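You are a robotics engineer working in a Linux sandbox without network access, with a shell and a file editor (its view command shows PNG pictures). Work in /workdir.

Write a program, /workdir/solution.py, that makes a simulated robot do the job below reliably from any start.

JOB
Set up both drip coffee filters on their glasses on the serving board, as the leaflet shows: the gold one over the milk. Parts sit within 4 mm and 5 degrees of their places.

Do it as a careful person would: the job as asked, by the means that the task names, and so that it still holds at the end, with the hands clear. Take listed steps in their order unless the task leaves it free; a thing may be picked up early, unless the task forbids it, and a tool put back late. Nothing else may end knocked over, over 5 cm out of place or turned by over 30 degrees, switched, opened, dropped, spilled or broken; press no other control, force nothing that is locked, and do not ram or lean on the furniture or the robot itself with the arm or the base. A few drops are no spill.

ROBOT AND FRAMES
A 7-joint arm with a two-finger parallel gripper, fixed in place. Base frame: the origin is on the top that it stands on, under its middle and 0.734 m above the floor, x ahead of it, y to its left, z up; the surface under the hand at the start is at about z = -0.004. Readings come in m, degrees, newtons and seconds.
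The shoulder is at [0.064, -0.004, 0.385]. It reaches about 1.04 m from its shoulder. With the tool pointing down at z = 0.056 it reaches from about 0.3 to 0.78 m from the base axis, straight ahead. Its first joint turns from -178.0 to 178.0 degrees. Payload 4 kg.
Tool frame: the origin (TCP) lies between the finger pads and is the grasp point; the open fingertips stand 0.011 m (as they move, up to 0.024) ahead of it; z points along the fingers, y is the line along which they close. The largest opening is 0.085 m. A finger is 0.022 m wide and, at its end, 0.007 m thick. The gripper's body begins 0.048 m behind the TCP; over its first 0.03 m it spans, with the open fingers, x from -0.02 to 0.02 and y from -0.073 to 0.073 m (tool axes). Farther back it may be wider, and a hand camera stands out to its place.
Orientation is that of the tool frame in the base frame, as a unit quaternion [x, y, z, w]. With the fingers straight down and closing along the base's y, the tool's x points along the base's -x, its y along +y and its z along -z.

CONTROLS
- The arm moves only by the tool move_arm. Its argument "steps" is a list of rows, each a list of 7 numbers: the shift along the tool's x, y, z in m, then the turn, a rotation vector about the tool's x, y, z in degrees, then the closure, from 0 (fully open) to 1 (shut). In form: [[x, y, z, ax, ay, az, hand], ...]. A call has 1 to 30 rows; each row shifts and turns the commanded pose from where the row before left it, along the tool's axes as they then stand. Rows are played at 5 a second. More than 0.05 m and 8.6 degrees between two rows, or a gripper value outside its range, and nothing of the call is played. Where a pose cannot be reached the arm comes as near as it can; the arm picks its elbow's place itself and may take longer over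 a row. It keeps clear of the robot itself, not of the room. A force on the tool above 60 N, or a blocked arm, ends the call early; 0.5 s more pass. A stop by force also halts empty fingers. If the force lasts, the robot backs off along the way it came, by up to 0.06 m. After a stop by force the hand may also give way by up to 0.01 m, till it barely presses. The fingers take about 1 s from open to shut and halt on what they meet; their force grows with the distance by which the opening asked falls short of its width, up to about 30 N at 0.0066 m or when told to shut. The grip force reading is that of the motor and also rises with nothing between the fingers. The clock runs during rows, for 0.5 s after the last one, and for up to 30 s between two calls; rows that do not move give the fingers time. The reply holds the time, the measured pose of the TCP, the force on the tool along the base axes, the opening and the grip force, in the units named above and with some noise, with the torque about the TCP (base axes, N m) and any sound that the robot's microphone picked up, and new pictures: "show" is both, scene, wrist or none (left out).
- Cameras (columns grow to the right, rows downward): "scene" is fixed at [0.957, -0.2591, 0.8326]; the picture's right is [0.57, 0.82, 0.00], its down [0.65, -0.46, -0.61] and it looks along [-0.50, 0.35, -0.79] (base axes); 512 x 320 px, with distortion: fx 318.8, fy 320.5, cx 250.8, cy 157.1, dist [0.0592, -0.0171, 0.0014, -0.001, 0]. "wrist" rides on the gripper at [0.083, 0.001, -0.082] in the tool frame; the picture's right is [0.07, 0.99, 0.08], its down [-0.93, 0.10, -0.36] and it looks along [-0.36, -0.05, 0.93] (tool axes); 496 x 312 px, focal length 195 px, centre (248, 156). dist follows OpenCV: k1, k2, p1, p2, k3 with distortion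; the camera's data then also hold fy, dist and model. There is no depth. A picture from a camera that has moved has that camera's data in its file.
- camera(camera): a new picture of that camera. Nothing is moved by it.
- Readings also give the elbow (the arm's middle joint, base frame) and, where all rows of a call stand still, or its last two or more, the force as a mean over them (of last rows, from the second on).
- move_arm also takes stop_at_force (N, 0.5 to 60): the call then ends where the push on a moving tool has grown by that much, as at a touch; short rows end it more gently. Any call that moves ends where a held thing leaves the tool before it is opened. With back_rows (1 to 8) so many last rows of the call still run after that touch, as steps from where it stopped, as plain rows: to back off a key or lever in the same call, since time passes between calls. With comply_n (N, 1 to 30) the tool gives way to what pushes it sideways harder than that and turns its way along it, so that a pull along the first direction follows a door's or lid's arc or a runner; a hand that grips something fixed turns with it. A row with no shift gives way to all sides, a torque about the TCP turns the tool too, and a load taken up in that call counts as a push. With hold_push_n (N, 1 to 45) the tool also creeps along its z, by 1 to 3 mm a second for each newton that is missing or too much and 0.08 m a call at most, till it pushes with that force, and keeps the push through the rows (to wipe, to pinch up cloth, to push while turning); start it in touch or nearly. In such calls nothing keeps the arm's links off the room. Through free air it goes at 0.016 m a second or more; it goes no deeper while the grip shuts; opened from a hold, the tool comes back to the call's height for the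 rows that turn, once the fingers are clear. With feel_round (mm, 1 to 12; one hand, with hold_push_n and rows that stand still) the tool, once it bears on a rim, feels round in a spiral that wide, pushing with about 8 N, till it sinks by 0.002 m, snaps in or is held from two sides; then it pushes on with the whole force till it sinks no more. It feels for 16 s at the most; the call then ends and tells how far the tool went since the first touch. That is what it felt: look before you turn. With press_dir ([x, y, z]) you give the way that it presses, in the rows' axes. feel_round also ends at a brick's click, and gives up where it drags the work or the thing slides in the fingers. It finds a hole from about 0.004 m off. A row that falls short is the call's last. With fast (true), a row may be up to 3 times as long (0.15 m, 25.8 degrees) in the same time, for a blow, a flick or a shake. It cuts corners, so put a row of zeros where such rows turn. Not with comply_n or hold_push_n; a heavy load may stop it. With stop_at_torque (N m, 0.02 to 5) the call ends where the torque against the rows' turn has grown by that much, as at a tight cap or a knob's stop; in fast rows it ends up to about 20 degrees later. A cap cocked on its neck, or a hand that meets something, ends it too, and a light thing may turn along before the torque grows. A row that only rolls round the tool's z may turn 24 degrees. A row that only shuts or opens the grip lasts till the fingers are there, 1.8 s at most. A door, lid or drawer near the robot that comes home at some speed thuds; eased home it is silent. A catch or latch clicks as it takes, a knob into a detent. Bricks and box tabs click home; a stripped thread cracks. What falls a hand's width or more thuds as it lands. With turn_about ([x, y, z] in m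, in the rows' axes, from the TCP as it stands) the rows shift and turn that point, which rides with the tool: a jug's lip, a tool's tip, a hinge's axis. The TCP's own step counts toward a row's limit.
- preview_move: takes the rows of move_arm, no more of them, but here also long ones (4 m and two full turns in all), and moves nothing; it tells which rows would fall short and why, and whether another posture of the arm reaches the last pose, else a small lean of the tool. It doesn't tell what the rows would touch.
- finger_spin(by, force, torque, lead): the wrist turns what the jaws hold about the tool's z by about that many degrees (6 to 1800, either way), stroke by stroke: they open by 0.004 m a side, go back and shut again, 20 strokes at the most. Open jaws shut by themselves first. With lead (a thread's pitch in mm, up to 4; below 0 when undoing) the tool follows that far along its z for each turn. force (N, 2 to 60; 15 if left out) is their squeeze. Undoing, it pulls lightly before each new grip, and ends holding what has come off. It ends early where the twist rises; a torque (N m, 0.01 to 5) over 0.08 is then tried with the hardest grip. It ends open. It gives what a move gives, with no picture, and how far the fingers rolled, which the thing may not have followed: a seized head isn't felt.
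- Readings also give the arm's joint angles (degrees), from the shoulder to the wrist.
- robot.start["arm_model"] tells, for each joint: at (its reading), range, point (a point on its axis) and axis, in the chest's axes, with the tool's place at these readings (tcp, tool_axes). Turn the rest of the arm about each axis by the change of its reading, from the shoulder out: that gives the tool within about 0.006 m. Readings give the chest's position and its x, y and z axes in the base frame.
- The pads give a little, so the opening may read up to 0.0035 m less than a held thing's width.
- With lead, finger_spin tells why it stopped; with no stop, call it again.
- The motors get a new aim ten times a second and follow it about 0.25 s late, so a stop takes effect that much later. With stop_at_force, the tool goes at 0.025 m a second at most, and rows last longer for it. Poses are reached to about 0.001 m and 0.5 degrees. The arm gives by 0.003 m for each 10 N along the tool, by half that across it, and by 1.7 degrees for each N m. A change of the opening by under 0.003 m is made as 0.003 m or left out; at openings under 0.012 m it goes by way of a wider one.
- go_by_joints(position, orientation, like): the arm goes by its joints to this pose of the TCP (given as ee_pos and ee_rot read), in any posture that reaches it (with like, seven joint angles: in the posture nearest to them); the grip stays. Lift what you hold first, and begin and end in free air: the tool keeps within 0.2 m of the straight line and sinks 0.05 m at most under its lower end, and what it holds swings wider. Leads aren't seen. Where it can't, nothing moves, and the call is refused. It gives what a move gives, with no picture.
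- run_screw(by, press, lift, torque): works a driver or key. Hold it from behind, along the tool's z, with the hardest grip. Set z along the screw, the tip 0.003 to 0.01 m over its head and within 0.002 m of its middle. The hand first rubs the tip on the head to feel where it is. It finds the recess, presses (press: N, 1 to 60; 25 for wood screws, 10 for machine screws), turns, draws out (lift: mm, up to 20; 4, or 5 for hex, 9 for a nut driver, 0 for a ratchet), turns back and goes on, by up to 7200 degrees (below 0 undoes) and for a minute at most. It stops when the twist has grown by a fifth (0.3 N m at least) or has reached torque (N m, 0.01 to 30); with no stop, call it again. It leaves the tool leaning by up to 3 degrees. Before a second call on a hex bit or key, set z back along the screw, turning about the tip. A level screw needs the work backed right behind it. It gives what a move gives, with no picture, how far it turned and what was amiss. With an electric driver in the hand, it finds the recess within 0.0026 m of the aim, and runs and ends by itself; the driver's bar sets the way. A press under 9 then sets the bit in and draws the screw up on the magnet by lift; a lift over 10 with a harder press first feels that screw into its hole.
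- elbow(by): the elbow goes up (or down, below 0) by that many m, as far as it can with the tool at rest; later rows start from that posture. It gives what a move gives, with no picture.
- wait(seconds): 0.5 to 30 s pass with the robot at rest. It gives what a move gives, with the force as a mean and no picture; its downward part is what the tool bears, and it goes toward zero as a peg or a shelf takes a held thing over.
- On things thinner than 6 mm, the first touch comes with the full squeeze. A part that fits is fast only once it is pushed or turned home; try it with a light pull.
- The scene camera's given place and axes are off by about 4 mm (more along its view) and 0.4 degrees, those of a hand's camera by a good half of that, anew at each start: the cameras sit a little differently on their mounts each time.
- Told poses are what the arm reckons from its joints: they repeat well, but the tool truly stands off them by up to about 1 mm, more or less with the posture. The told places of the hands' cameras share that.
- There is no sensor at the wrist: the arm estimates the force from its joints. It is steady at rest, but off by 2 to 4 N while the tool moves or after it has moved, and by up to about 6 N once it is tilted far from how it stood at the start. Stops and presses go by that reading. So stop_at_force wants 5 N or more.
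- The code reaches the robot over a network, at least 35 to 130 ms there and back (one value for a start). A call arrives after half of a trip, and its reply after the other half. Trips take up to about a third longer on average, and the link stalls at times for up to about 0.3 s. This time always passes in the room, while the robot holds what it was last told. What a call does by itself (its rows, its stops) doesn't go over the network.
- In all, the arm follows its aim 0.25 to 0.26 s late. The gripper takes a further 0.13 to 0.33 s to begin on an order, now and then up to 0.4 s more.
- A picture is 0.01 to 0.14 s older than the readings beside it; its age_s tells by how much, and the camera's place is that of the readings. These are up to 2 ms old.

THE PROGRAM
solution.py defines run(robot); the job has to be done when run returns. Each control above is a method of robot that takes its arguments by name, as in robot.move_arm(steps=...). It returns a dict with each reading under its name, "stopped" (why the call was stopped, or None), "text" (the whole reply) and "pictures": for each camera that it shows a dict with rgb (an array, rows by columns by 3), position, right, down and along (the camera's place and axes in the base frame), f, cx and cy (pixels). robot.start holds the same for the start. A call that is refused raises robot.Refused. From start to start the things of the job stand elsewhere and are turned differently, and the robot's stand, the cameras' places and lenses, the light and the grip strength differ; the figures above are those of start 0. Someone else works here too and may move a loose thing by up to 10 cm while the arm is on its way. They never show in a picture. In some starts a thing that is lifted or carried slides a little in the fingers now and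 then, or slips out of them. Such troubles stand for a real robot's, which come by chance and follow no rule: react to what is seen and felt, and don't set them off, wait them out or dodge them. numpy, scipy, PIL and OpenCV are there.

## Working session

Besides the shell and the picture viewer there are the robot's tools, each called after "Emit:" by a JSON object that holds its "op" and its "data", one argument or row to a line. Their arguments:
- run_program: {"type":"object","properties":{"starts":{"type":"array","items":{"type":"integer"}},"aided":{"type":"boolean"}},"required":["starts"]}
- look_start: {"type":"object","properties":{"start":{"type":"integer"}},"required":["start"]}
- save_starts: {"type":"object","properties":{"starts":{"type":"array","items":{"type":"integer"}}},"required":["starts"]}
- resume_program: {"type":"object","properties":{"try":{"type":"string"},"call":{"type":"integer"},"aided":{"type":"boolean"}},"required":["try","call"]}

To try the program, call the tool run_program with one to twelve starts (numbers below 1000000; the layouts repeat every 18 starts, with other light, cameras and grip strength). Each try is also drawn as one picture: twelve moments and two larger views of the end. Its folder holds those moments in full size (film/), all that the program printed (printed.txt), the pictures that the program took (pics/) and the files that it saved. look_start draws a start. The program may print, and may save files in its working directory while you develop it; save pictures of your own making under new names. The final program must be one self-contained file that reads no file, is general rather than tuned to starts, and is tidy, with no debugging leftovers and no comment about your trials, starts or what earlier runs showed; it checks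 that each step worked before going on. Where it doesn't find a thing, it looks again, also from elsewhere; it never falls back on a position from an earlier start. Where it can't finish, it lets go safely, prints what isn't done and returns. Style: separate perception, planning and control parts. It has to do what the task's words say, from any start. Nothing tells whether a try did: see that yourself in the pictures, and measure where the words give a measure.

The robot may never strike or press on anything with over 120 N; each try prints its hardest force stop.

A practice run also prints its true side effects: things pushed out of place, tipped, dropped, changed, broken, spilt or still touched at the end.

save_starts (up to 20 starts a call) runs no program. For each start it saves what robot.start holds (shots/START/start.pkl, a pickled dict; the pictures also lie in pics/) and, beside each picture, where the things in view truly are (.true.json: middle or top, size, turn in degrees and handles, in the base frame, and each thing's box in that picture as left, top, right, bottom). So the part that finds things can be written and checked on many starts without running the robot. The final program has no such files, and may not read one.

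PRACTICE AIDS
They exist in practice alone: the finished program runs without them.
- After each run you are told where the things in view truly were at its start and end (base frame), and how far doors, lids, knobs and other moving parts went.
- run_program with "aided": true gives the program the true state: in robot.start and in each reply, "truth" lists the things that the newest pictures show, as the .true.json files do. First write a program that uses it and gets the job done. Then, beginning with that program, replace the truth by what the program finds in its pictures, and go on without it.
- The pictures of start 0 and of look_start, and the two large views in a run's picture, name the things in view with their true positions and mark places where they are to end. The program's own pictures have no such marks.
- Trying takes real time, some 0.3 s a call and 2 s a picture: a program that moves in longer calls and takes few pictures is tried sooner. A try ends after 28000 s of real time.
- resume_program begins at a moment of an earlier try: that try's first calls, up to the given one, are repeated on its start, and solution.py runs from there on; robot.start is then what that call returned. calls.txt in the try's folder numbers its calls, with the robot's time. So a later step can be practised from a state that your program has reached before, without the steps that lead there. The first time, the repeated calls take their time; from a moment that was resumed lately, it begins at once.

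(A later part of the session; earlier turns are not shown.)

```bash
cd /workdir; python3 -c "
import pickle,cv2,numpy as np,json
a=cv2.imread('runs/002_start6/pics/000_scene.png');b=cv2.imread('runs/002_start6/pics/000_wrist.png')
cv2.imwrite('my/t.png',np.vstack([cv2.resize(a,(1280,800),interpolation=cv2.INTER_CUBIC),cv2.resize(b,(1280,800),interpolation=cv2.INTER_CUBIC)]))
import matplotlib
" ; python3 -c "
import pickle,cv2,numpy as np,json
ims=[]
for s in range(18):
    T={}
    for c in ['scene','wrist']:
        for t in json.load(open(f'shots/{s}/pics/000_{c}.true.json'))['things']: T[t['name']]=t
    d=pickle.load(open(f'shots/{s}/start.pkl','rb'))
    S=330;im=np.full((480,330,3),255,np.uint8)
    P=lambda p:(int(30+p[0]*S),int(240-p[1]*S))
    cv2.circle(im,P((0,0)),4,(0,0,0),-1);cv2.circle(im,P((0.06,0)),4,(0,0,0),1)
    for r in(0.24,0.72): cv2.circle(im,P((0.06,0)),int(r*S),(200,200,200),1)
    cv2.drawMarker(im,P(d['ee_pos']),(0,0,255),0,8)
    for n,t in T.items():
        if 'board' in n or n=='leaflet':
            a=np.radians(t['yaw']);R=np.array([[np.cos(a),-np.sin(a)],[np.sin(a),np.cos(a)]])
            pts=np.array([P(np.array(t['centre'][:2])+R@(np.array(q)*t['size'][:2])/2) for q in[(1,1),(1,-1),(-1,-1),(-1,1)]])
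            cv2.polylines(im,[pts],True,(0,60,120),1)
        else:
            col=(0,170,230) if 'gold' in n else (120,120,120) if 'silver' in n else (255,0,0)
            cv2.circle(im,P(t['centre']),int(t['size'][0]/2*S),col,2 if t['tilt'] else 1)
    rs=[np.hypot(t['centre'][0]-0.06,t['centre'][1]) for n,t in T.items() if 'filter' in n or 'glass' in n]
    print(s,len(T),round(min(rs),3),round(max(rs),3),[ (n,t['size'][0]) for n,t in T.items() if n=='gold filter dish'], [n for n in T if not any(k in n for k in('filter','glass','board','leaflet'))])
    cv2.putText(im,str(s),(5,20),0,0.7,(0,0,255),2);cv2.rectangle(im,(0,0),(329,479),(0,0,0),1)
    ims.append(im)
cv2.imwrite('my/maps.png',np.vstack([np.hstack(ims[i*6:i*6+6]) for i in range(3)]))
"
```

```text
0 13 0.199 0.68 [('gold filter dish', 0.084)] []
1 12 0.147 0.627 [('gold filter dish', 0.079)] []
2 11 0.198 0.675 [('gold filter dish', 0.08)] []
3 13 0.206 0.66 [('gold filter dish', 0.091)] []
4 12 0.174 0.662 [('gold filter dish', 0.079)] []
5 11 0.241 0.72 [('gold filter dish', 0.085)] []
6 13 0.204 0.723 [('gold filter dish', 0.088)] []
7 12 0.232 0.685 [('gold filter dish', 0.078)] []
8 10 0.182 0.749 [('gold filter dish', 0.086)] []
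9 12 0.262 0.707 [('gold filter dish', 0.082)] []
10 13 0.202 0.674 [('gold filter dish', 0.085)] []
11 10 0.185 0.662 [('gold filter dish', 0.083)] []
12 12 0.182 0.683 [('gold filter dish', 0.085)] []
13 11 0.206 0.691 [('gold filter dish', 0.082)] []
14 12 0.235 0.685 [('gold filter dish', 0.082)] []
15 11 0.23 0.773 [('gold filter dish', 0.089)] []
16 13 0.246 0.704 [('gold filter dish', 0.089)] []
17 13 0.238 0.702 [('gold filter dish', 0.082)] []Traceback (most recent call last):
  File "<string>", line 5, in <module>
    import matplotlib
ModuleNotFoundError: No module named 'matplotlib'
```

View /workdir/my/t.png

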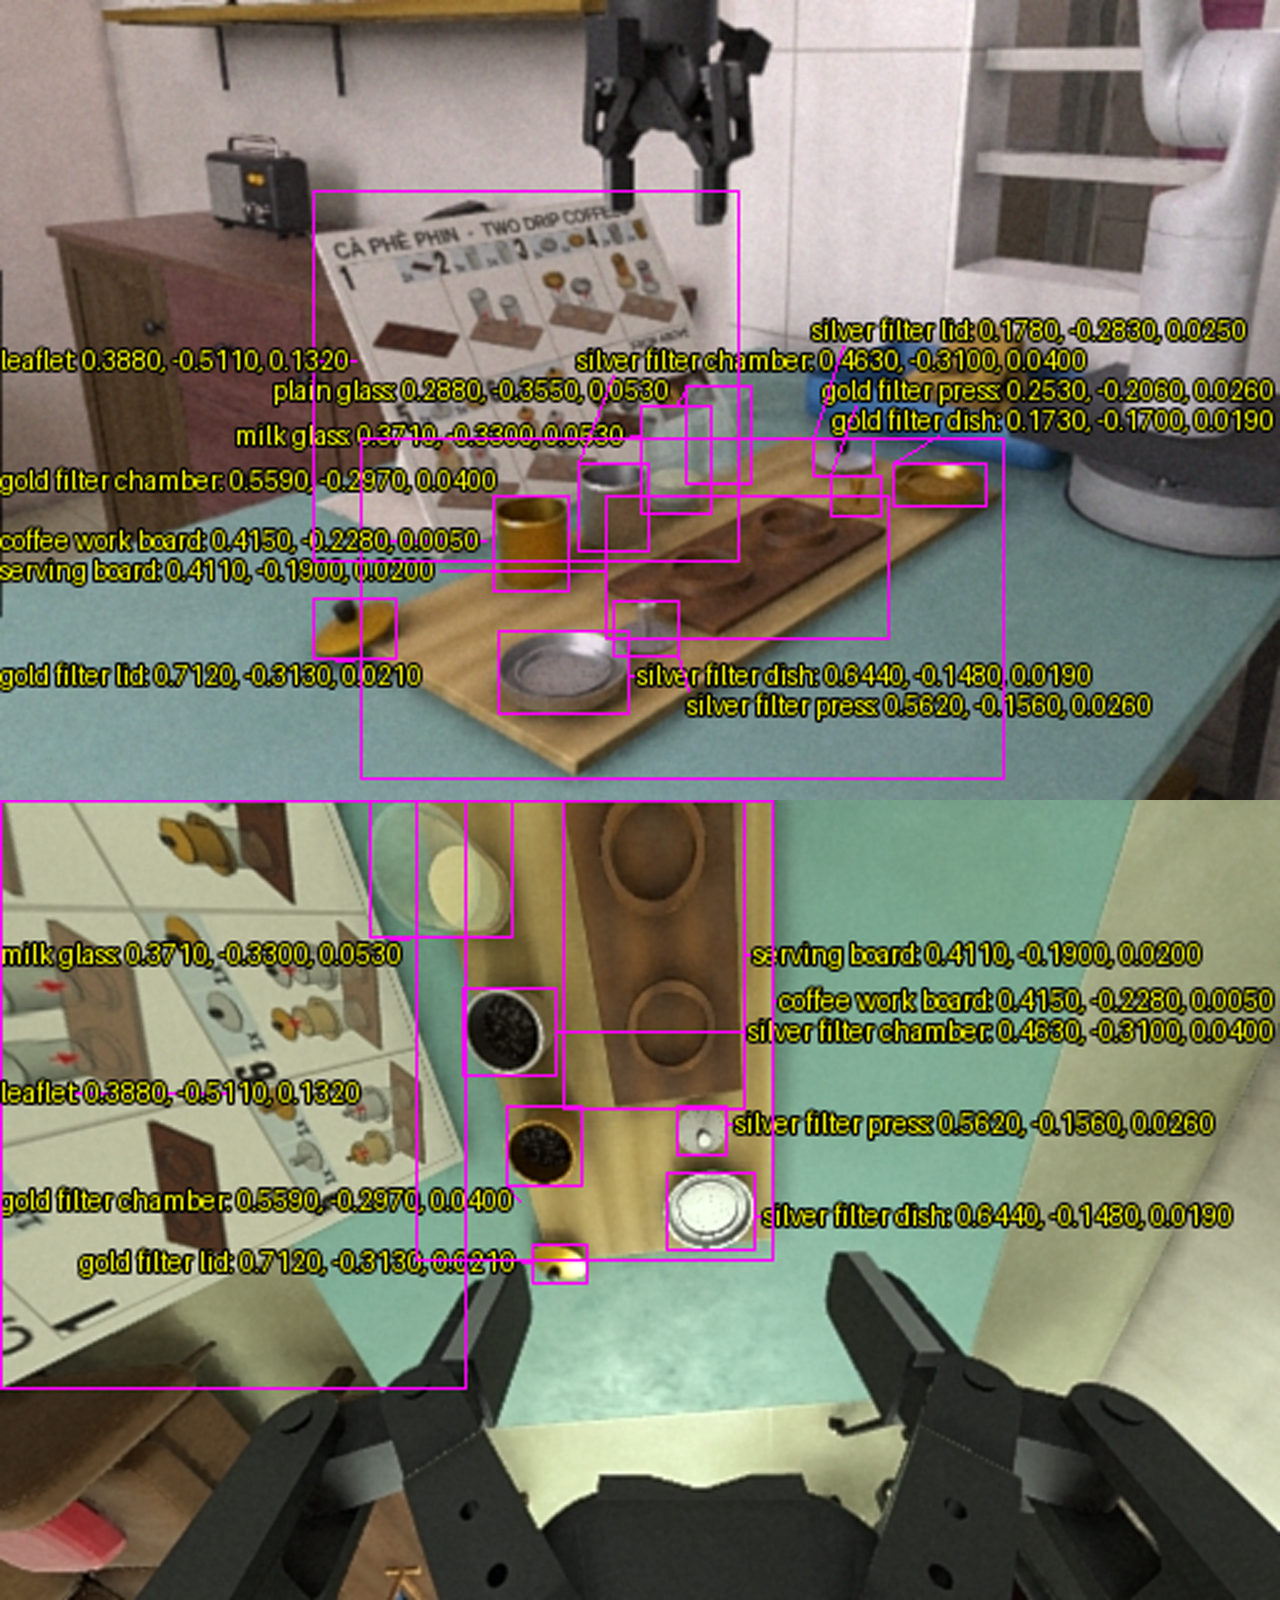

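View /workdir/my/maps.png

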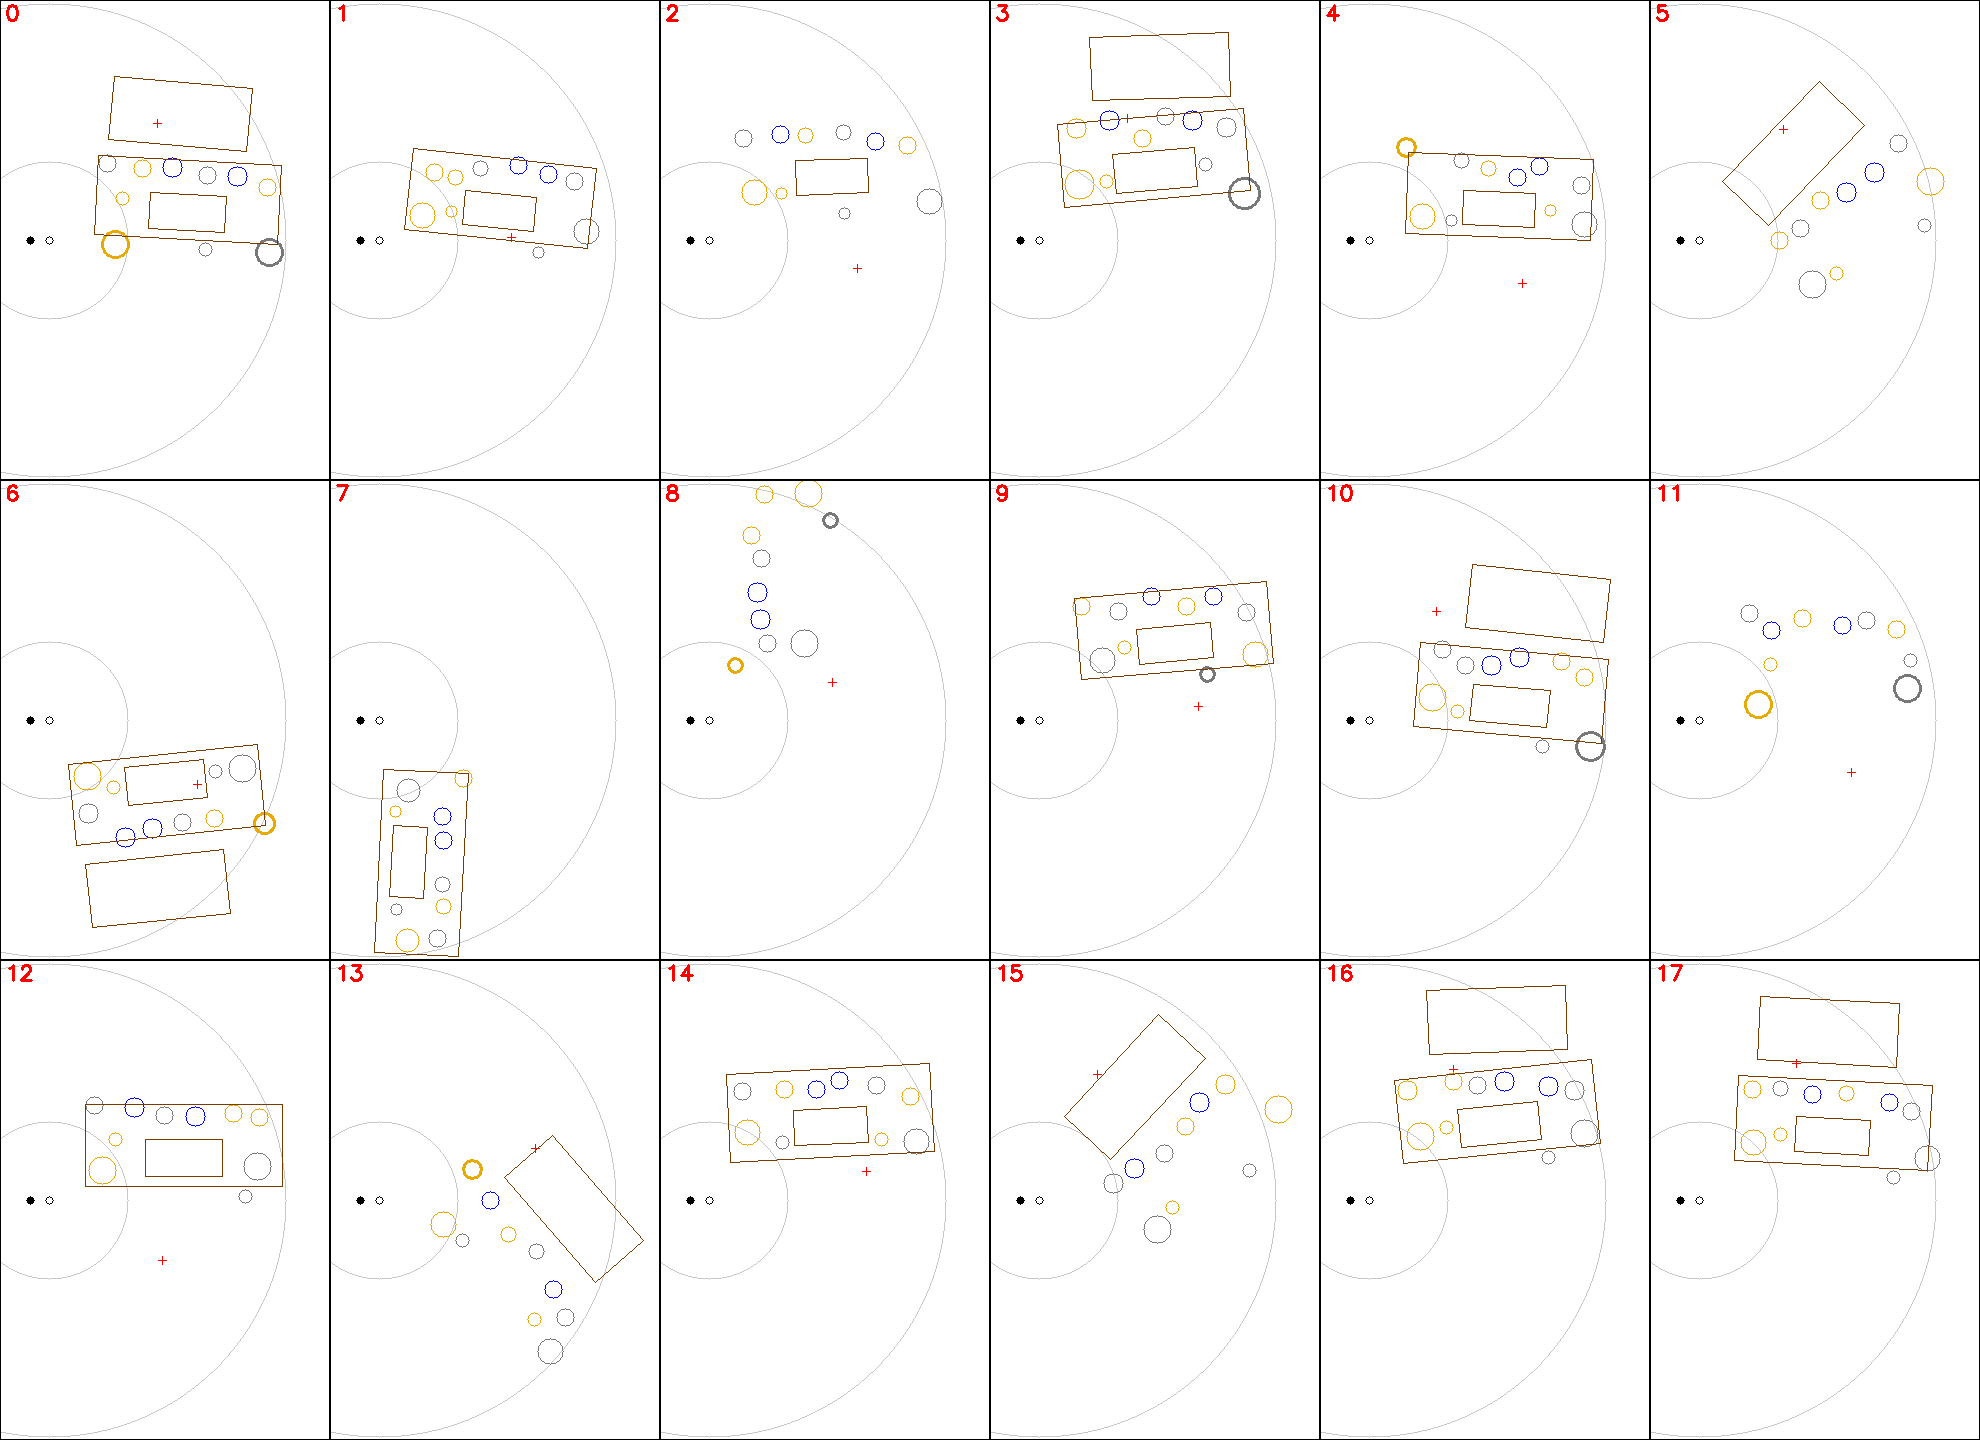

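```bash
cd /workdir; pip list 2>/dev/null | head -30; which gcc g++ clang; free -g; df -h . | tail -1; python3 --version
cat > solution.py <<'E'
import numpy as np, pickle
from scipy.spatial.transform import Rotation as Rot
def pose(r): return np.array(r['ee_pos']), Rot.from_quat(r['ee_rot']).as_matrix()
def down(yaw, tilt=0):
    return Rot.from_euler('z',yaw,degrees=True).as_matrix()@np.diag([-1.,1,-1])@Rot.from_euler('y',tilt,degrees=True).as_matrix()
def run(robot):
    st=robot.start; log=[st]
    print([a for a in dir(robot) if not a.startswith('_')])
    T={t['name']:t for t in st['truth']}
    print(st['truth'][0])
    p,R=pose(st); cur=[p,R]
    w=st['pictures']['wrist']; cp=R.T@(w['position']-p); ca=R.T@w['along']
    def go(p,R,g=0,show='none'):
        p0,R0=cur; rv=Rot.from_matrix(R0.T@R).as_rotvec()
        n=int(max(np.linalg.norm(p-p0)/0.04,np.degrees(np.linalg.norm(rv))/8))+1
        rows=[];Rk=R0
        for k in range(n):
            rows.append([*(Rk.T@(p-p0)/n),*np.degrees(rv/n),g]); Rk=Rk@Rot.from_rotvec(rv/n).as_matrix()
        rows.append([0]*6+[g])
        r=robot.move_arm(steps=[[float(x) for x in q] for q in rows],show=show); cur[:]=[p,R]
        pm,Rm=pose(r); print('err',np.round(pm-p,4),np.round(np.degrees(Rot.from_matrix(R.T@Rm).as_rotvec()),2),r['stopped'],r['t'])
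        log.append(r); return r
    def look(c,d,R,show='wrist'):
        return go(np.array(c)-R@ca*d-R@cp,R,0,show)
    go(np.array([0.42,0.1,0.35]),down(0))
    L=T['leaflet']; a=np.radians(L['yaw']); ex=np.array([np.cos(a),np.sin(a),0])
    c=np.array(L['centre'])
    r=look(c,0.25,down(90+L['yaw'],-30),'both'); print(r['text']); print({k:v for k,v in r.items() if k not in('pictures','text','truth')})
    for dx in(-0.14,-0.05,0.05,0.14):
        look(c+ex*dx+[0,0,0.01],0.19,down(90+L['yaw'],-25))
    for dx in(-0.14,-0.05,0.05,0.14):
        look(c+ex*dx+[0,-0.05,-0.07],0.19,down(90+L['yaw'],0))
    go(np.array([0.45,0.1,0.25]),down(0))
    for n in ['gold filter chamber','plain glass','silver filter chamber','milk glass','serving board']:
        look(T[n]['centre'],0.18,down(0,15))
    for n in ['gold filter lid','silver filter dish','silver filter press']:
        look(T[n]['centre'],0.22,down(0,0),'none')
        look(T[n]['centre'],0.15,down(0,0))
    look(T['silver filter press']['centre'],0.15,down(90,-35),'both')
    go(np.array([0.55,-0.1,0.15]),down(90,-35))
    look(T['silver filter dish']['centre'],0.17,down(80,-35))
    go(np.array([0.55,-0.1,0.2]),down(90,-35))
    look(T['milk glass']['centre'],0.19,down(90,-35))
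    look(T['gold filter chamber']['centre'],0.19,down(90,-35))
    print(robot.preview_move(steps=[[0,0,0.9,0,0,0,0]]))
    pickle.dump(log,open('log.pkl','wb'))
E
```

```text
               total        used        free      shared  buff/cache   available
Mem:               3           0           3           0           0           3
Swap:              0           0           0
/dev/vda        252G  1.4G   80G   2% /
Python 3.13.15which: no gcc in (/usr/local/sbin:/usr/local/bin:/usr/sbin:/usr/bin:/sbin:/bin)
which: no g++ in (/usr/local/sbin:/usr/local/bin:/usr/sbin:/usr/bin:/sbin:/bin)
which: no clang in (/usr/local/sbin:/usr/local/bin:/usr/sbin:/usr/bin:/sbin:/bin)
```

Emit:
{"op": "run_program", "data": {
  "starts": [0],
  "aided": true
}}

```text
start 0: the program ran to its end; ended at 51 s after 29 calls; force stops 0; side effects: none; picture: runs/003_start0/film.png
truly, at the start (base frame, m): milk glass middle [0.63, 0.193, 0.048], turned -47.0 degrees; gold filter dish middle [0.259, -0.014, 0.007], turned -6.0 degrees; gold filter chamber middle [0.341, 0.217, 0.035], turned 27.0 degrees; gold filter press middle [0.281, 0.125, 0.022], turned 21.0 degrees; gold filter lid middle [0.721, 0.16, 0.022], turned -54.0 degrees; plain glass middle [0.431, 0.221, 0.048], turned 89.0 degrees; silver filter dish middle [0.725, -0.039, 0.007], turned 128.0 degrees; silver filter chamber middle [0.538, 0.194, 0.035], turned -90.0 degrees; silver filter press middle [0.533, -0.028, 0.011], turned -80.0 degrees; silver filter lid middle [0.234, 0.233, 0.022], turned -155.0 degrees; leaflet middle [0.456, 0.382, 0.129], turned -5.0 degrees; coffee work board middle [0.479, 0.121, 0.002], turned -3.0 degrees; serving board middle [0.477, 0.084, 0.017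], turned -3.0 degrees
truly, at the end (base frame, m): milk glass middle [0.627, 0.113, 0.048], turned -48.0 degrees; gold filter dish middle [0.259, -0.014, 0.007], turned -6.0 degrees; gold filter chamber middle [0.331, 0.214, 0.035], turned 33.0 degrees; gold filter press middle [0.281, 0.125, 0.022], turned 21.0 degrees; gold filter lid middle [0.721, 0.16, 0.022], turned -54.0 degrees; plain glass middle [0.32, 0.28, 0.023], turned 91.0 degrees; silver filter dish middle [0.725, -0.039, 0.007], turned 128.0 degrees; silver filter chamber middle [0.538, 0.194, 0.035], turned -90.0 degrees; silver filter press middle [0.533, -0.028, 0.011], turned -80.0 degrees; silver filter lid middle [0.234, 0.233, 0.022], turned -155.0 degrees; leaflet middle [0.456, 0.385, 0.129], turned -5.0 degrees; coffee work board middle [0.479, 0.121, 0.002], turned -3.0 degrees; serving board middle [0.477, 0.084, 0.017], turned -3.0 degrees
61 -0.0026] [12.37 11.24 37.31] None 42.0
err [-0.1185  0.0718 -0.0723] [12.59 11.1  37.72] None 43.1
err [-0.2754  0.031  -0.007 ] [ 8.15 12.55 29.9 ] None 43.9
err [-0.2386  0.1316  0.0214] [ 6.53 10.63 31.11] None 45.9
err [-0.1507  0.0531 -0.0436] [ 6.62 10.46 30.84] None 48.1
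err [-0.1004  0.1919 -0.0022] [ 6.7  10.38 30.81] None 50.4
{'stopped': None, 'text': 'would fall short: row 1 (row 1: joint 2 at its end (1 is at the shoulder); short by 0.321 m and 0.0 degrees; no clear posture reaches the last pose from here)', 'would fall short': 'row 1 (row 1: joint 2 at its end (1 is at the shoulder); short by 0.321 m and 0.0 degrees; no clear posture reaches the last pose from here)', 'truth': [{'name': 'milk glass', 'centre': [0.627, 0.113, 0.048], 'size': [0.061, 0.059, 0.082], 'yaw': -48.0, 'tilt': 0, 'foot_top_z': [0.008, 0.089]}, {'name': 'gold filter chamber', 'centre': [0.331, 0.214, 0.035], 'size': [0.056, 0.054, 0.056], 'yaw': 33.0, 'tilt': 0, 'foot_top_z': [0.008, 0.063]}, {'name': 'gold filter press', 'centre': [0.281, 0.125, 0.022], 'size': [0.044, 0.044, 0.029], 'yaw': 21.0, 'tilt': 0, 'foot_top_z': [0.008, 0.036]}, {'name': 'gold filter lid', 'centre': [0.721, 0.16, 0.022], 'size': [0.059, 0.059, 0.028], 'yaw': -54.0, 'tilt': 0, 'foot_top_z': [0.008, 0.035]}, {'name': 'plain glass', 'centre': [0.32, 0.28, 0.023], 'size': [0.061, 0.059, 0.082], 'yaw': 91.0, 'tilt': 87, 'foot_top_z': [-0.021, 0.068]}, {'name': 'silver filter dish', 'centre': [0.725, -0.039, 0.007], 'size': [0.084, 0.081, 0.017], 'yaw': 128.0, 'tilt': 6, 'foot_top_z': [-0.007, 0.022]}, {'name': 'silver filter chamber', 'centre': [0.538, 0.194, 0.035], 'size': [0.056, 0.054, 0.056], 'yaw': -90.0, 'tilt': 0, 'foot_top_z': [0.008, 0.063]}, {'name': 'silver filter press', 'centre': [0.533, -0.028, 0.011], 'size': [0.044, 0.044, 0.029], 'yaw': -80.0, 'tilt': 0, 'foot_top_z': [-0.004, 0.025]}, {'name': 'silver filter lid', 'centre': [0.234, 0.233, 0.022], 'size': [0.059, 0.059, 0.028], 'yaw': -155.0, 'tilt': 0, 'foot_top_z': [0.008, 0.035]}, {'name': 'leaflet', 'centre': [0.456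, 0.385, 0.129], 'size': [0.42, 0.193, 0.265], 'yaw': -5.0, 'tilt': 0, 'foot_top_z': [-0.004, 0.262]}, {'name': 'coffee work board', 'centre': [0.479, 0.121, 0.002], 'size': [0.555, 0.241, 0.011], 'yaw': -3.0, 'tilt': 0, 'foot_top_z': [-0.004, 0.008]}, {'name': 'serving board', 'centre': [0.477, 0.084, 0.017], 'size': [0.229, 0.109, 0.018], 'yaw': -3.0, 'tilt': 0, 'foot_top_z': [0.008, 0.025]}], 'pictures': {}}
```

```bash
cd /workdir; ls runs/003_start0 runs/003_start0/*/; cut -c1-700 runs/003_start0/printed.txt; cut -c1-200 runs/003_start0/calls.txt | head -30
```

```text
runs/003_start0:
calls.txt
film
film.png
log.pkl
pics
printed.txt
solution.py

runs/003_start0/film/:
00_0s.png
01_6s.png
02_12s.png
03_12s.png
04_18s.png
05_24s.png
06_30s.png
07_35s.png
08_42s.png
09_42s.png
10_48s.png
11_51s.png

runs/003_start0/pics/:
000_scene.json
000_scene.png
000_wrist.json
000_wrist.png
002_scene.json
002_scene.png
002_wrist.json
002_wrist.png
003_wrist.json
003_wrist.png
004_wrist.json
004_wrist.png
005_wrist.json
005_wrist.png
007_wrist.json
007_wrist.png
008_wrist.json
008_wrist.png
009_wrist.json
009_wrist.png
010_wrist.json
010_wrist.png
012_wrist.json
012_wrist.png
014_wrist.json
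014_wrist.png
016_wrist.json
016_wrist.png
017_wrist.json
017_wrist.png
018_wrist.json
018_wrist.png
019_wrist.json
019_wrist.png
022_wrist.json
022_wrist.png
025_wrist.json
025_wrist.png
027_wrist.json
027_wrist.png
028_scene.json
028_scene.png
028_wrist.json
028_wrist.png
030_wrist.json
030_wrist.png
032_wrist.json
032_wrist.png
034_wrist.json
034_wrist.png
['Refused', 'start']
{'name': 'milk glass', 'centre': [0.63, 0.193, 0.048], 'size': [0.061, 0.059, 0.082], 'yaw': -47.0, 'tilt': 0, 'foot_top_z': [0.008, 0.089]}
err [ 0.0001 -0.0007  0.0003] [-0.11  0.    0.  ] None 2.2
err [ 0.0006 -0.0001  0.0009] [ 0.07  0.05 -0.07] None 5.6
t: 5.6
ee_pos: [0.4378, 0.2999, 0.2557]
ee_rot: [-0.653, 0.712, 0.174, 0.191]
ft_force: [-1.1, 0.2, -0.1]
torque: [0.1, -0.29, -0.04]
gripper_width: 0.0853
grasp_force: 0.1
joint angles: [-23.1, 72.2, -96.9, 111.2, 73.4, 60.0, 175.3]
elbow: [0.4221, -0.168, 0.5188]
joints allow a turn about the tool's z of: [360.0, 0.0]
chest position: [-0.0, 0.0001, 0.3848]
chest axes: [[1.0, 0.0, 0.0], [0.0, 1.0, 0.0], [0.0, 0.0, 1.0]]
{'stopped': None, 't': 5.6, 'ee_pos': [0.4378, 0.2999, 0.2557], 'ee_rot': [-0.653, 0.712, 0.174, 0.191], 'ft_force': [-1.1, 0.2, -0.1], 'torque': [0.1, -0.29, -0.04], 'gripper_width': 0.0853, 'grasp_force': 0.1, 'joint angles': [-23.1, 72.2, -96.9, 111.2, 73.4, 60.0, 175.3], 'elbow': [0.4221, -0.168, 0.5188], "joints allow a turn about the tool's z of": [360.0, 0.0], 'chest position': [-0.0, 0.0001, 0.3848], 'chest axes': [[1.0, 0.0, 0.0], [0.0, 1.0, 0.0], [0.0, 0.0, 1.0]]}
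err [-0.0003 -0.0006  0.0008] [ 0.23 -0.21  0.1 ] None 7.2
err [ 0.0002 -0.0003  0.0003] [ 0.06 -0.18  0.05] None 8.6
err [-0.001  -0.0024 -0.0013] [ 0.68 -0.13  1.  ] None 11.9
err [-0.0904  0.0059 -0.0006] [ 0.77 -0.05  0.98] None 12.8
err [-0.0908  0.0109 -0.0008] [-0.01 -0.16  1.32] None 15.1
err [-0.0905  0.0096 -0.0016] [-0.08 -0.08  1.32] None 16.5
err [-0.0906  0.0075 -0.0011] [-0.08 -0.08  1.32] None 17.9
err [-0.1     0.0062 -0.0005] [-0.25 -0.07  1.32] None 19.1
err [-0.1055  0.0096 -0.001 ] [ 0.   -0.23  1.49] None 22.2
err [-0.1025  0.011  -0.0011] [-0.26  0.06  1.12] None 24.0
err [-0.1023  0.0092 -0.0009] [-0.26  0.06  1.12] None 25.4
err [-0.1022  0.0068 -0.0004] [-0.38  0.06  1.11] None 26.8
err [-0.1027  0.0047 -0.0007] [-0.26  0.06  1.12] None 28.3
err [-0.1054  0.0079 -0.0004] [-0.38 -0.18  1.11] None 30.1
err [-1.03e-01  3.90e-03  1.00e-04] [-0.23  0.    1.15] None 32.1
err [-0.1004  0.0096  0.0158] [-2.18 -0.69  0.8 ] None 33.3
err [-0.1084  0.0032 -0.0004] [0.   0.   1.26] None 35.4
err [-0.1076  0.0036 -0.0004] [0.11 0.   1.26] None 36.7
err [-0.1075  0.0084 -0.0003] [ 0.11 -0.11  1.26] None 38.7
err [-0.108   0.0082 -0.001 ] [0.11 0.11 1.15] None 39.8
err [-0.0939  0.0161 -0.0026] [12.37 11.24 37.31] None 42.0
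err [-0.1185  0.0718 -0.0723] [12.59 11.1  37.72] None 43.1
err [-0.2754  0.031  -0.007 ] [ 8.15 12.55 29.9 ] None 43.9
err [-0.2386  0.1316  0.0214] [ 6.53 10.63 31.11] None 45.9
err [-0.1507  0.0531 -0.0436] [ 6.62 10.46 30.84] None 48.1
err [-0.1004  0.1919 -0.0022] [ 6.7  10.38 30.81] None 50.4
{'stopped': None, 'text': 'would fall short: row 1 (row 1: joint 2 at its end (1 is at the shoulder); short by 0.321 m and 0.0 degrees; no clear posture reaches the last pose from here)', 'would fall short': 'row 1 (row 1: joint 2 at its end (1 is at the shoulder); short by 0.321 m and 0.0 degrees; no clear posture reaches the last pose from here)', 'truth': [{'name': 'milk glass', 'centre': [0.627, 0.113, 0.048], 'size': [0.061, 0.059, 0.082], 'yaw': -48.0, 'tilt': 0, 'foot_top_z': [0.008, 0.089]}, {'name': 'gold filter chamber', 'centre': [0.331, 0.214, 0.035], 'size': [0.056, 0.054, 0.056], 'yaw': 33.0, 'tilt': 0, 'foot_top_z': [0.008, 0.063]}, {'name': 'gold filter press', 'centre': [0.2
1 2.2 s move_arm
2 5.6 s move_arm
3 7.2 s move_arm
4 8.6 s move_arm
5 11.9 s move_arm
6 12.8 s move_arm
7 15.1 s move_arm
8 16.5 s move_arm
9 17.9 s move_arm
10 19.1 s move_arm
11 22.2 s move_arm
12 24.0 s move_arm
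13 25.4 s move_arm
14 26.8 s move_arm
15 28.3 s move_arm
16 30.1 s move_arm
17 32.1 s move_arm
18 33.3 s move_arm
19 35.4 s move_arm
20 36.7 s move_arm
21 38.7 s move_arm
22 39.8 s move_arm
23 42.0 s move_arm
24 43.1 s move_arm
25 43.9 s move_arm
26 45.9 s move_arm
27 48.1 s move_arm
28 50.4 s move_arm
29 50.5 s preview_move
```

View /workdir/runs/003_start0/film.png

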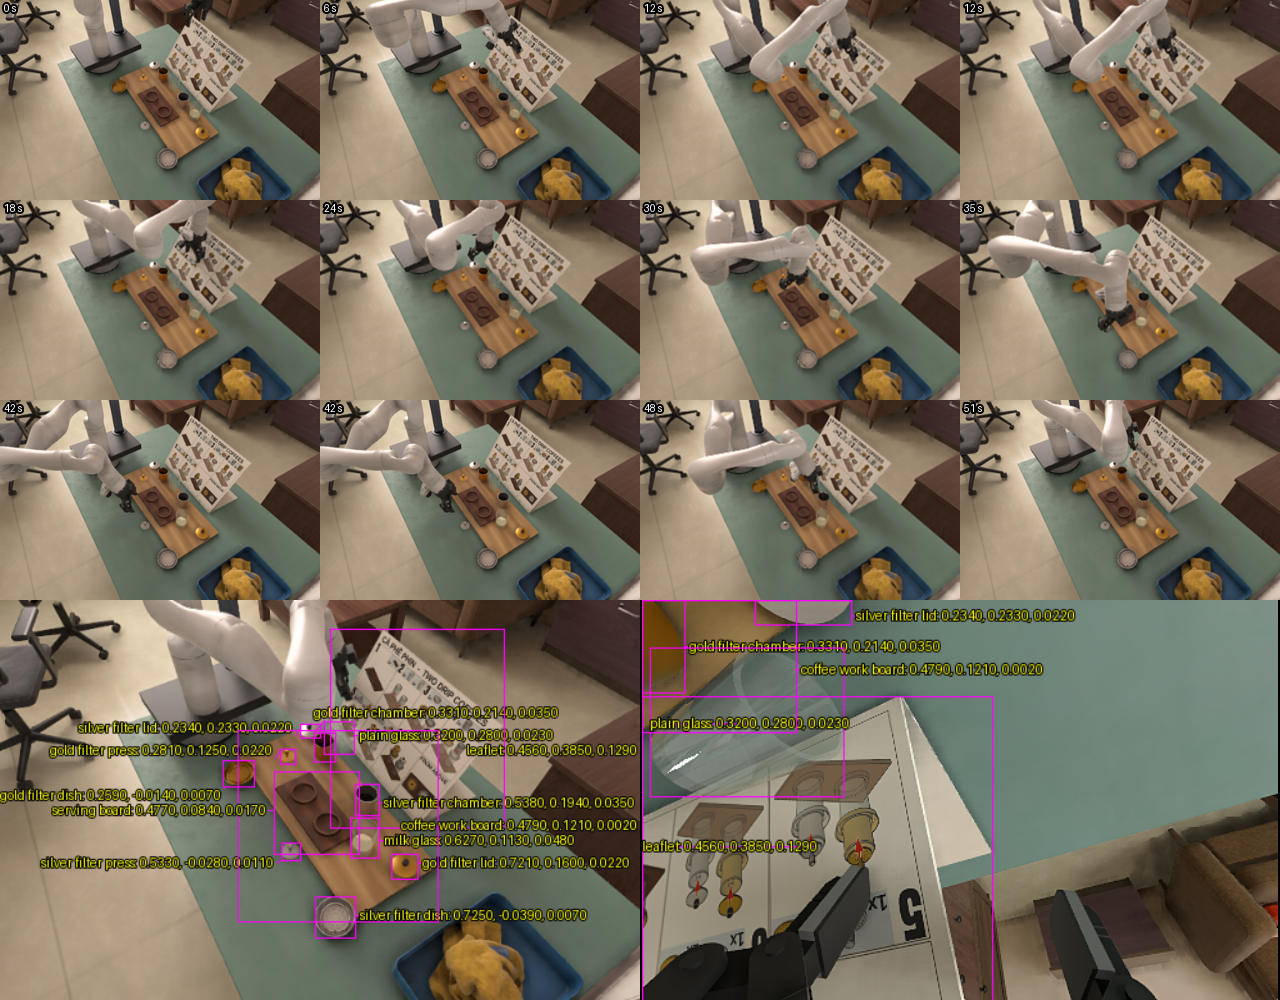

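```bash
cd /workdir; python3 -c "
import pickle,cv2,numpy as np
L=pickle.load(open('runs/003_start0/log.pkl','rb'))
for i,r in enumerate(L):
    print(i,r['joint angles'],{k:v for k,v in r.items() if k not in L[0] and 'allow' not in k})
ims=[cv2.resize(L[i]['pictures']['wrist']['rgb'][::-1,::-1,::-1],None,fx=2,fy=2,interpolation=cv2.INTER_CUBIC) for i in(2,4,5,8,9,10)]
cv2.imwrite('my/t.png',np.vstack([np.hstack(ims[i*2:i*2+2]) for i in range(3)]))
ims=[cv2.resize(L[i]['pictures']['wrist']['rgb'][...,::-1],None,fx=2,fy=2,interpolation=cv2.INTER_CUBIC) for i in(12,13,15,18,20,27)]
cv2.imwrite('my/t2.png',np.vstack([np.hstack(ims[i*2:i*2+2]) for i in range(3)]))
"
```

```text
0 [41.7, 27.2, -8.0, 85.1, 3.9, 68.0, 129.7] {}
1 [11.4, 12.5, -4.6, 103.2, 1.0, 64.3, 163.7] {}
2 [-23.1, 72.2, -96.9, 111.2, 73.4, 60.0, 175.3] {}
3 [-4.2, 62.7, -90.2, 123.2, 82.4, 54.8, 142.0] {}
4 [-10.2, 68.4, -90.2, 111.5, 77.1, 58.2, 162.3] {}
5 [-4.4, 97.0, -121.1, 97.0, 96.6, 96.6, 175.2] {}
6 [-4.4, 97.0, -121.2, 96.9, 96.6, 96.6, 175.3] {'out of reach, approached as far as the arm can': 'row 1 (row 1: joint 7 at its end (1 is at the shoulder); short by 0.031 m and 1.0 degrees)'}
7 [24.2, 87.5, -100.3, 112.9, 83.7, 98.5, 125.9] {}
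8 [14.4, 86.2, -98.0, 105.9, 84.1, 96.5, 142.8] {}
9 [7.9, 87.0, -98.1, 94.4, 86.3, 97.7, 160.9] {}
10 [5.9, 88.8, -100.3, 82.2, 90.0, 100.2, 175.5] {'out of reach, approached as far as the arm can': 'row 3 (row 3: joint 7 at its end (1 is at the shoulder); short by 0.009 m and 0.0 degrees)'}
11 [-28.5, 69.5, -108.3, 123.9, 63.1, 92.9, 79.1] {}
12 [-6.0, 86.4, -89.4, 118.4, 73.3, 82.0, 67.9] {}
13 [-8.9, 86.1, -90.6, 103.5, 71.1, 88.2, 84.6] {}
14 [-11.5, 87.8, -89.5, 85.9, 73.2, 93.3, 104.1] {}
15 [-6.7, 86.9, -89.4, 63.9, 74.1, 98.5, 120.6] {}
16 [-28.3, 89.4, -88.7, 106.6, 75.2, 91.2, 100.6] {}
17 [-12.4, 83.5, -89.8, 72.7, 83.6, 91.5, 118.4] {}
18 [-11.7, 88.3, -88.1, 68.0, 87.1, 86.7, 123.0] {}
19 [-34.8, 84.8, -89.7, 79.8, 84.8, 90.6, 133.7] {}
20 [-32.5, 90.6, -86.4, 73.8, 89.5, 86.4, 137.5] {}
21 [-46.6, 82.5, -92.3, 119.9, 82.5, 88.3, 105.4] {}
22 [-45.6, 89.5, -85.3, 115.8, 91.5, 85.6, 108.5] {}
23 [-66.9, 98.0, -89.1, 122.7, 92.2, 72.2, 175.1] {'out of reach, approached as far as the arm can': 'row 8 (row 8: joint 7 at its end (1 is at the shoulder); short by 0.003 m and 8.0 degrees)'}
24 [-67.0, 104.1, -96.4, 122.7, 93.3, 81.5, 175.4] {'out of reach, approached as far as the arm can': 'row 1 (row 1: joint 7 at its end (1 is at the shoulder); short by 0.025 m and 1.0 degrees)'}
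25 [-67.2, 101.9, -93.8, 121.6, 93.0, 78.6, 175.3] {'out of reach, approached as far as the arm can': 'row 1 (row 1: joint 7 at its end (1 is at the shoulder); short by 0.028 m and 1.0 degrees)'}
26 [-65.8, 83.8, -114.8, 137.4, 64.7, 78.4, 162.5] {}
27 [-31.8, 95.8, -91.0, 114.4, 95.4, 69.8, 155.6] {}
28 [11.2, 90.9, -91.8, 135.5, 110.9, 82.3, 90.2] {}
```

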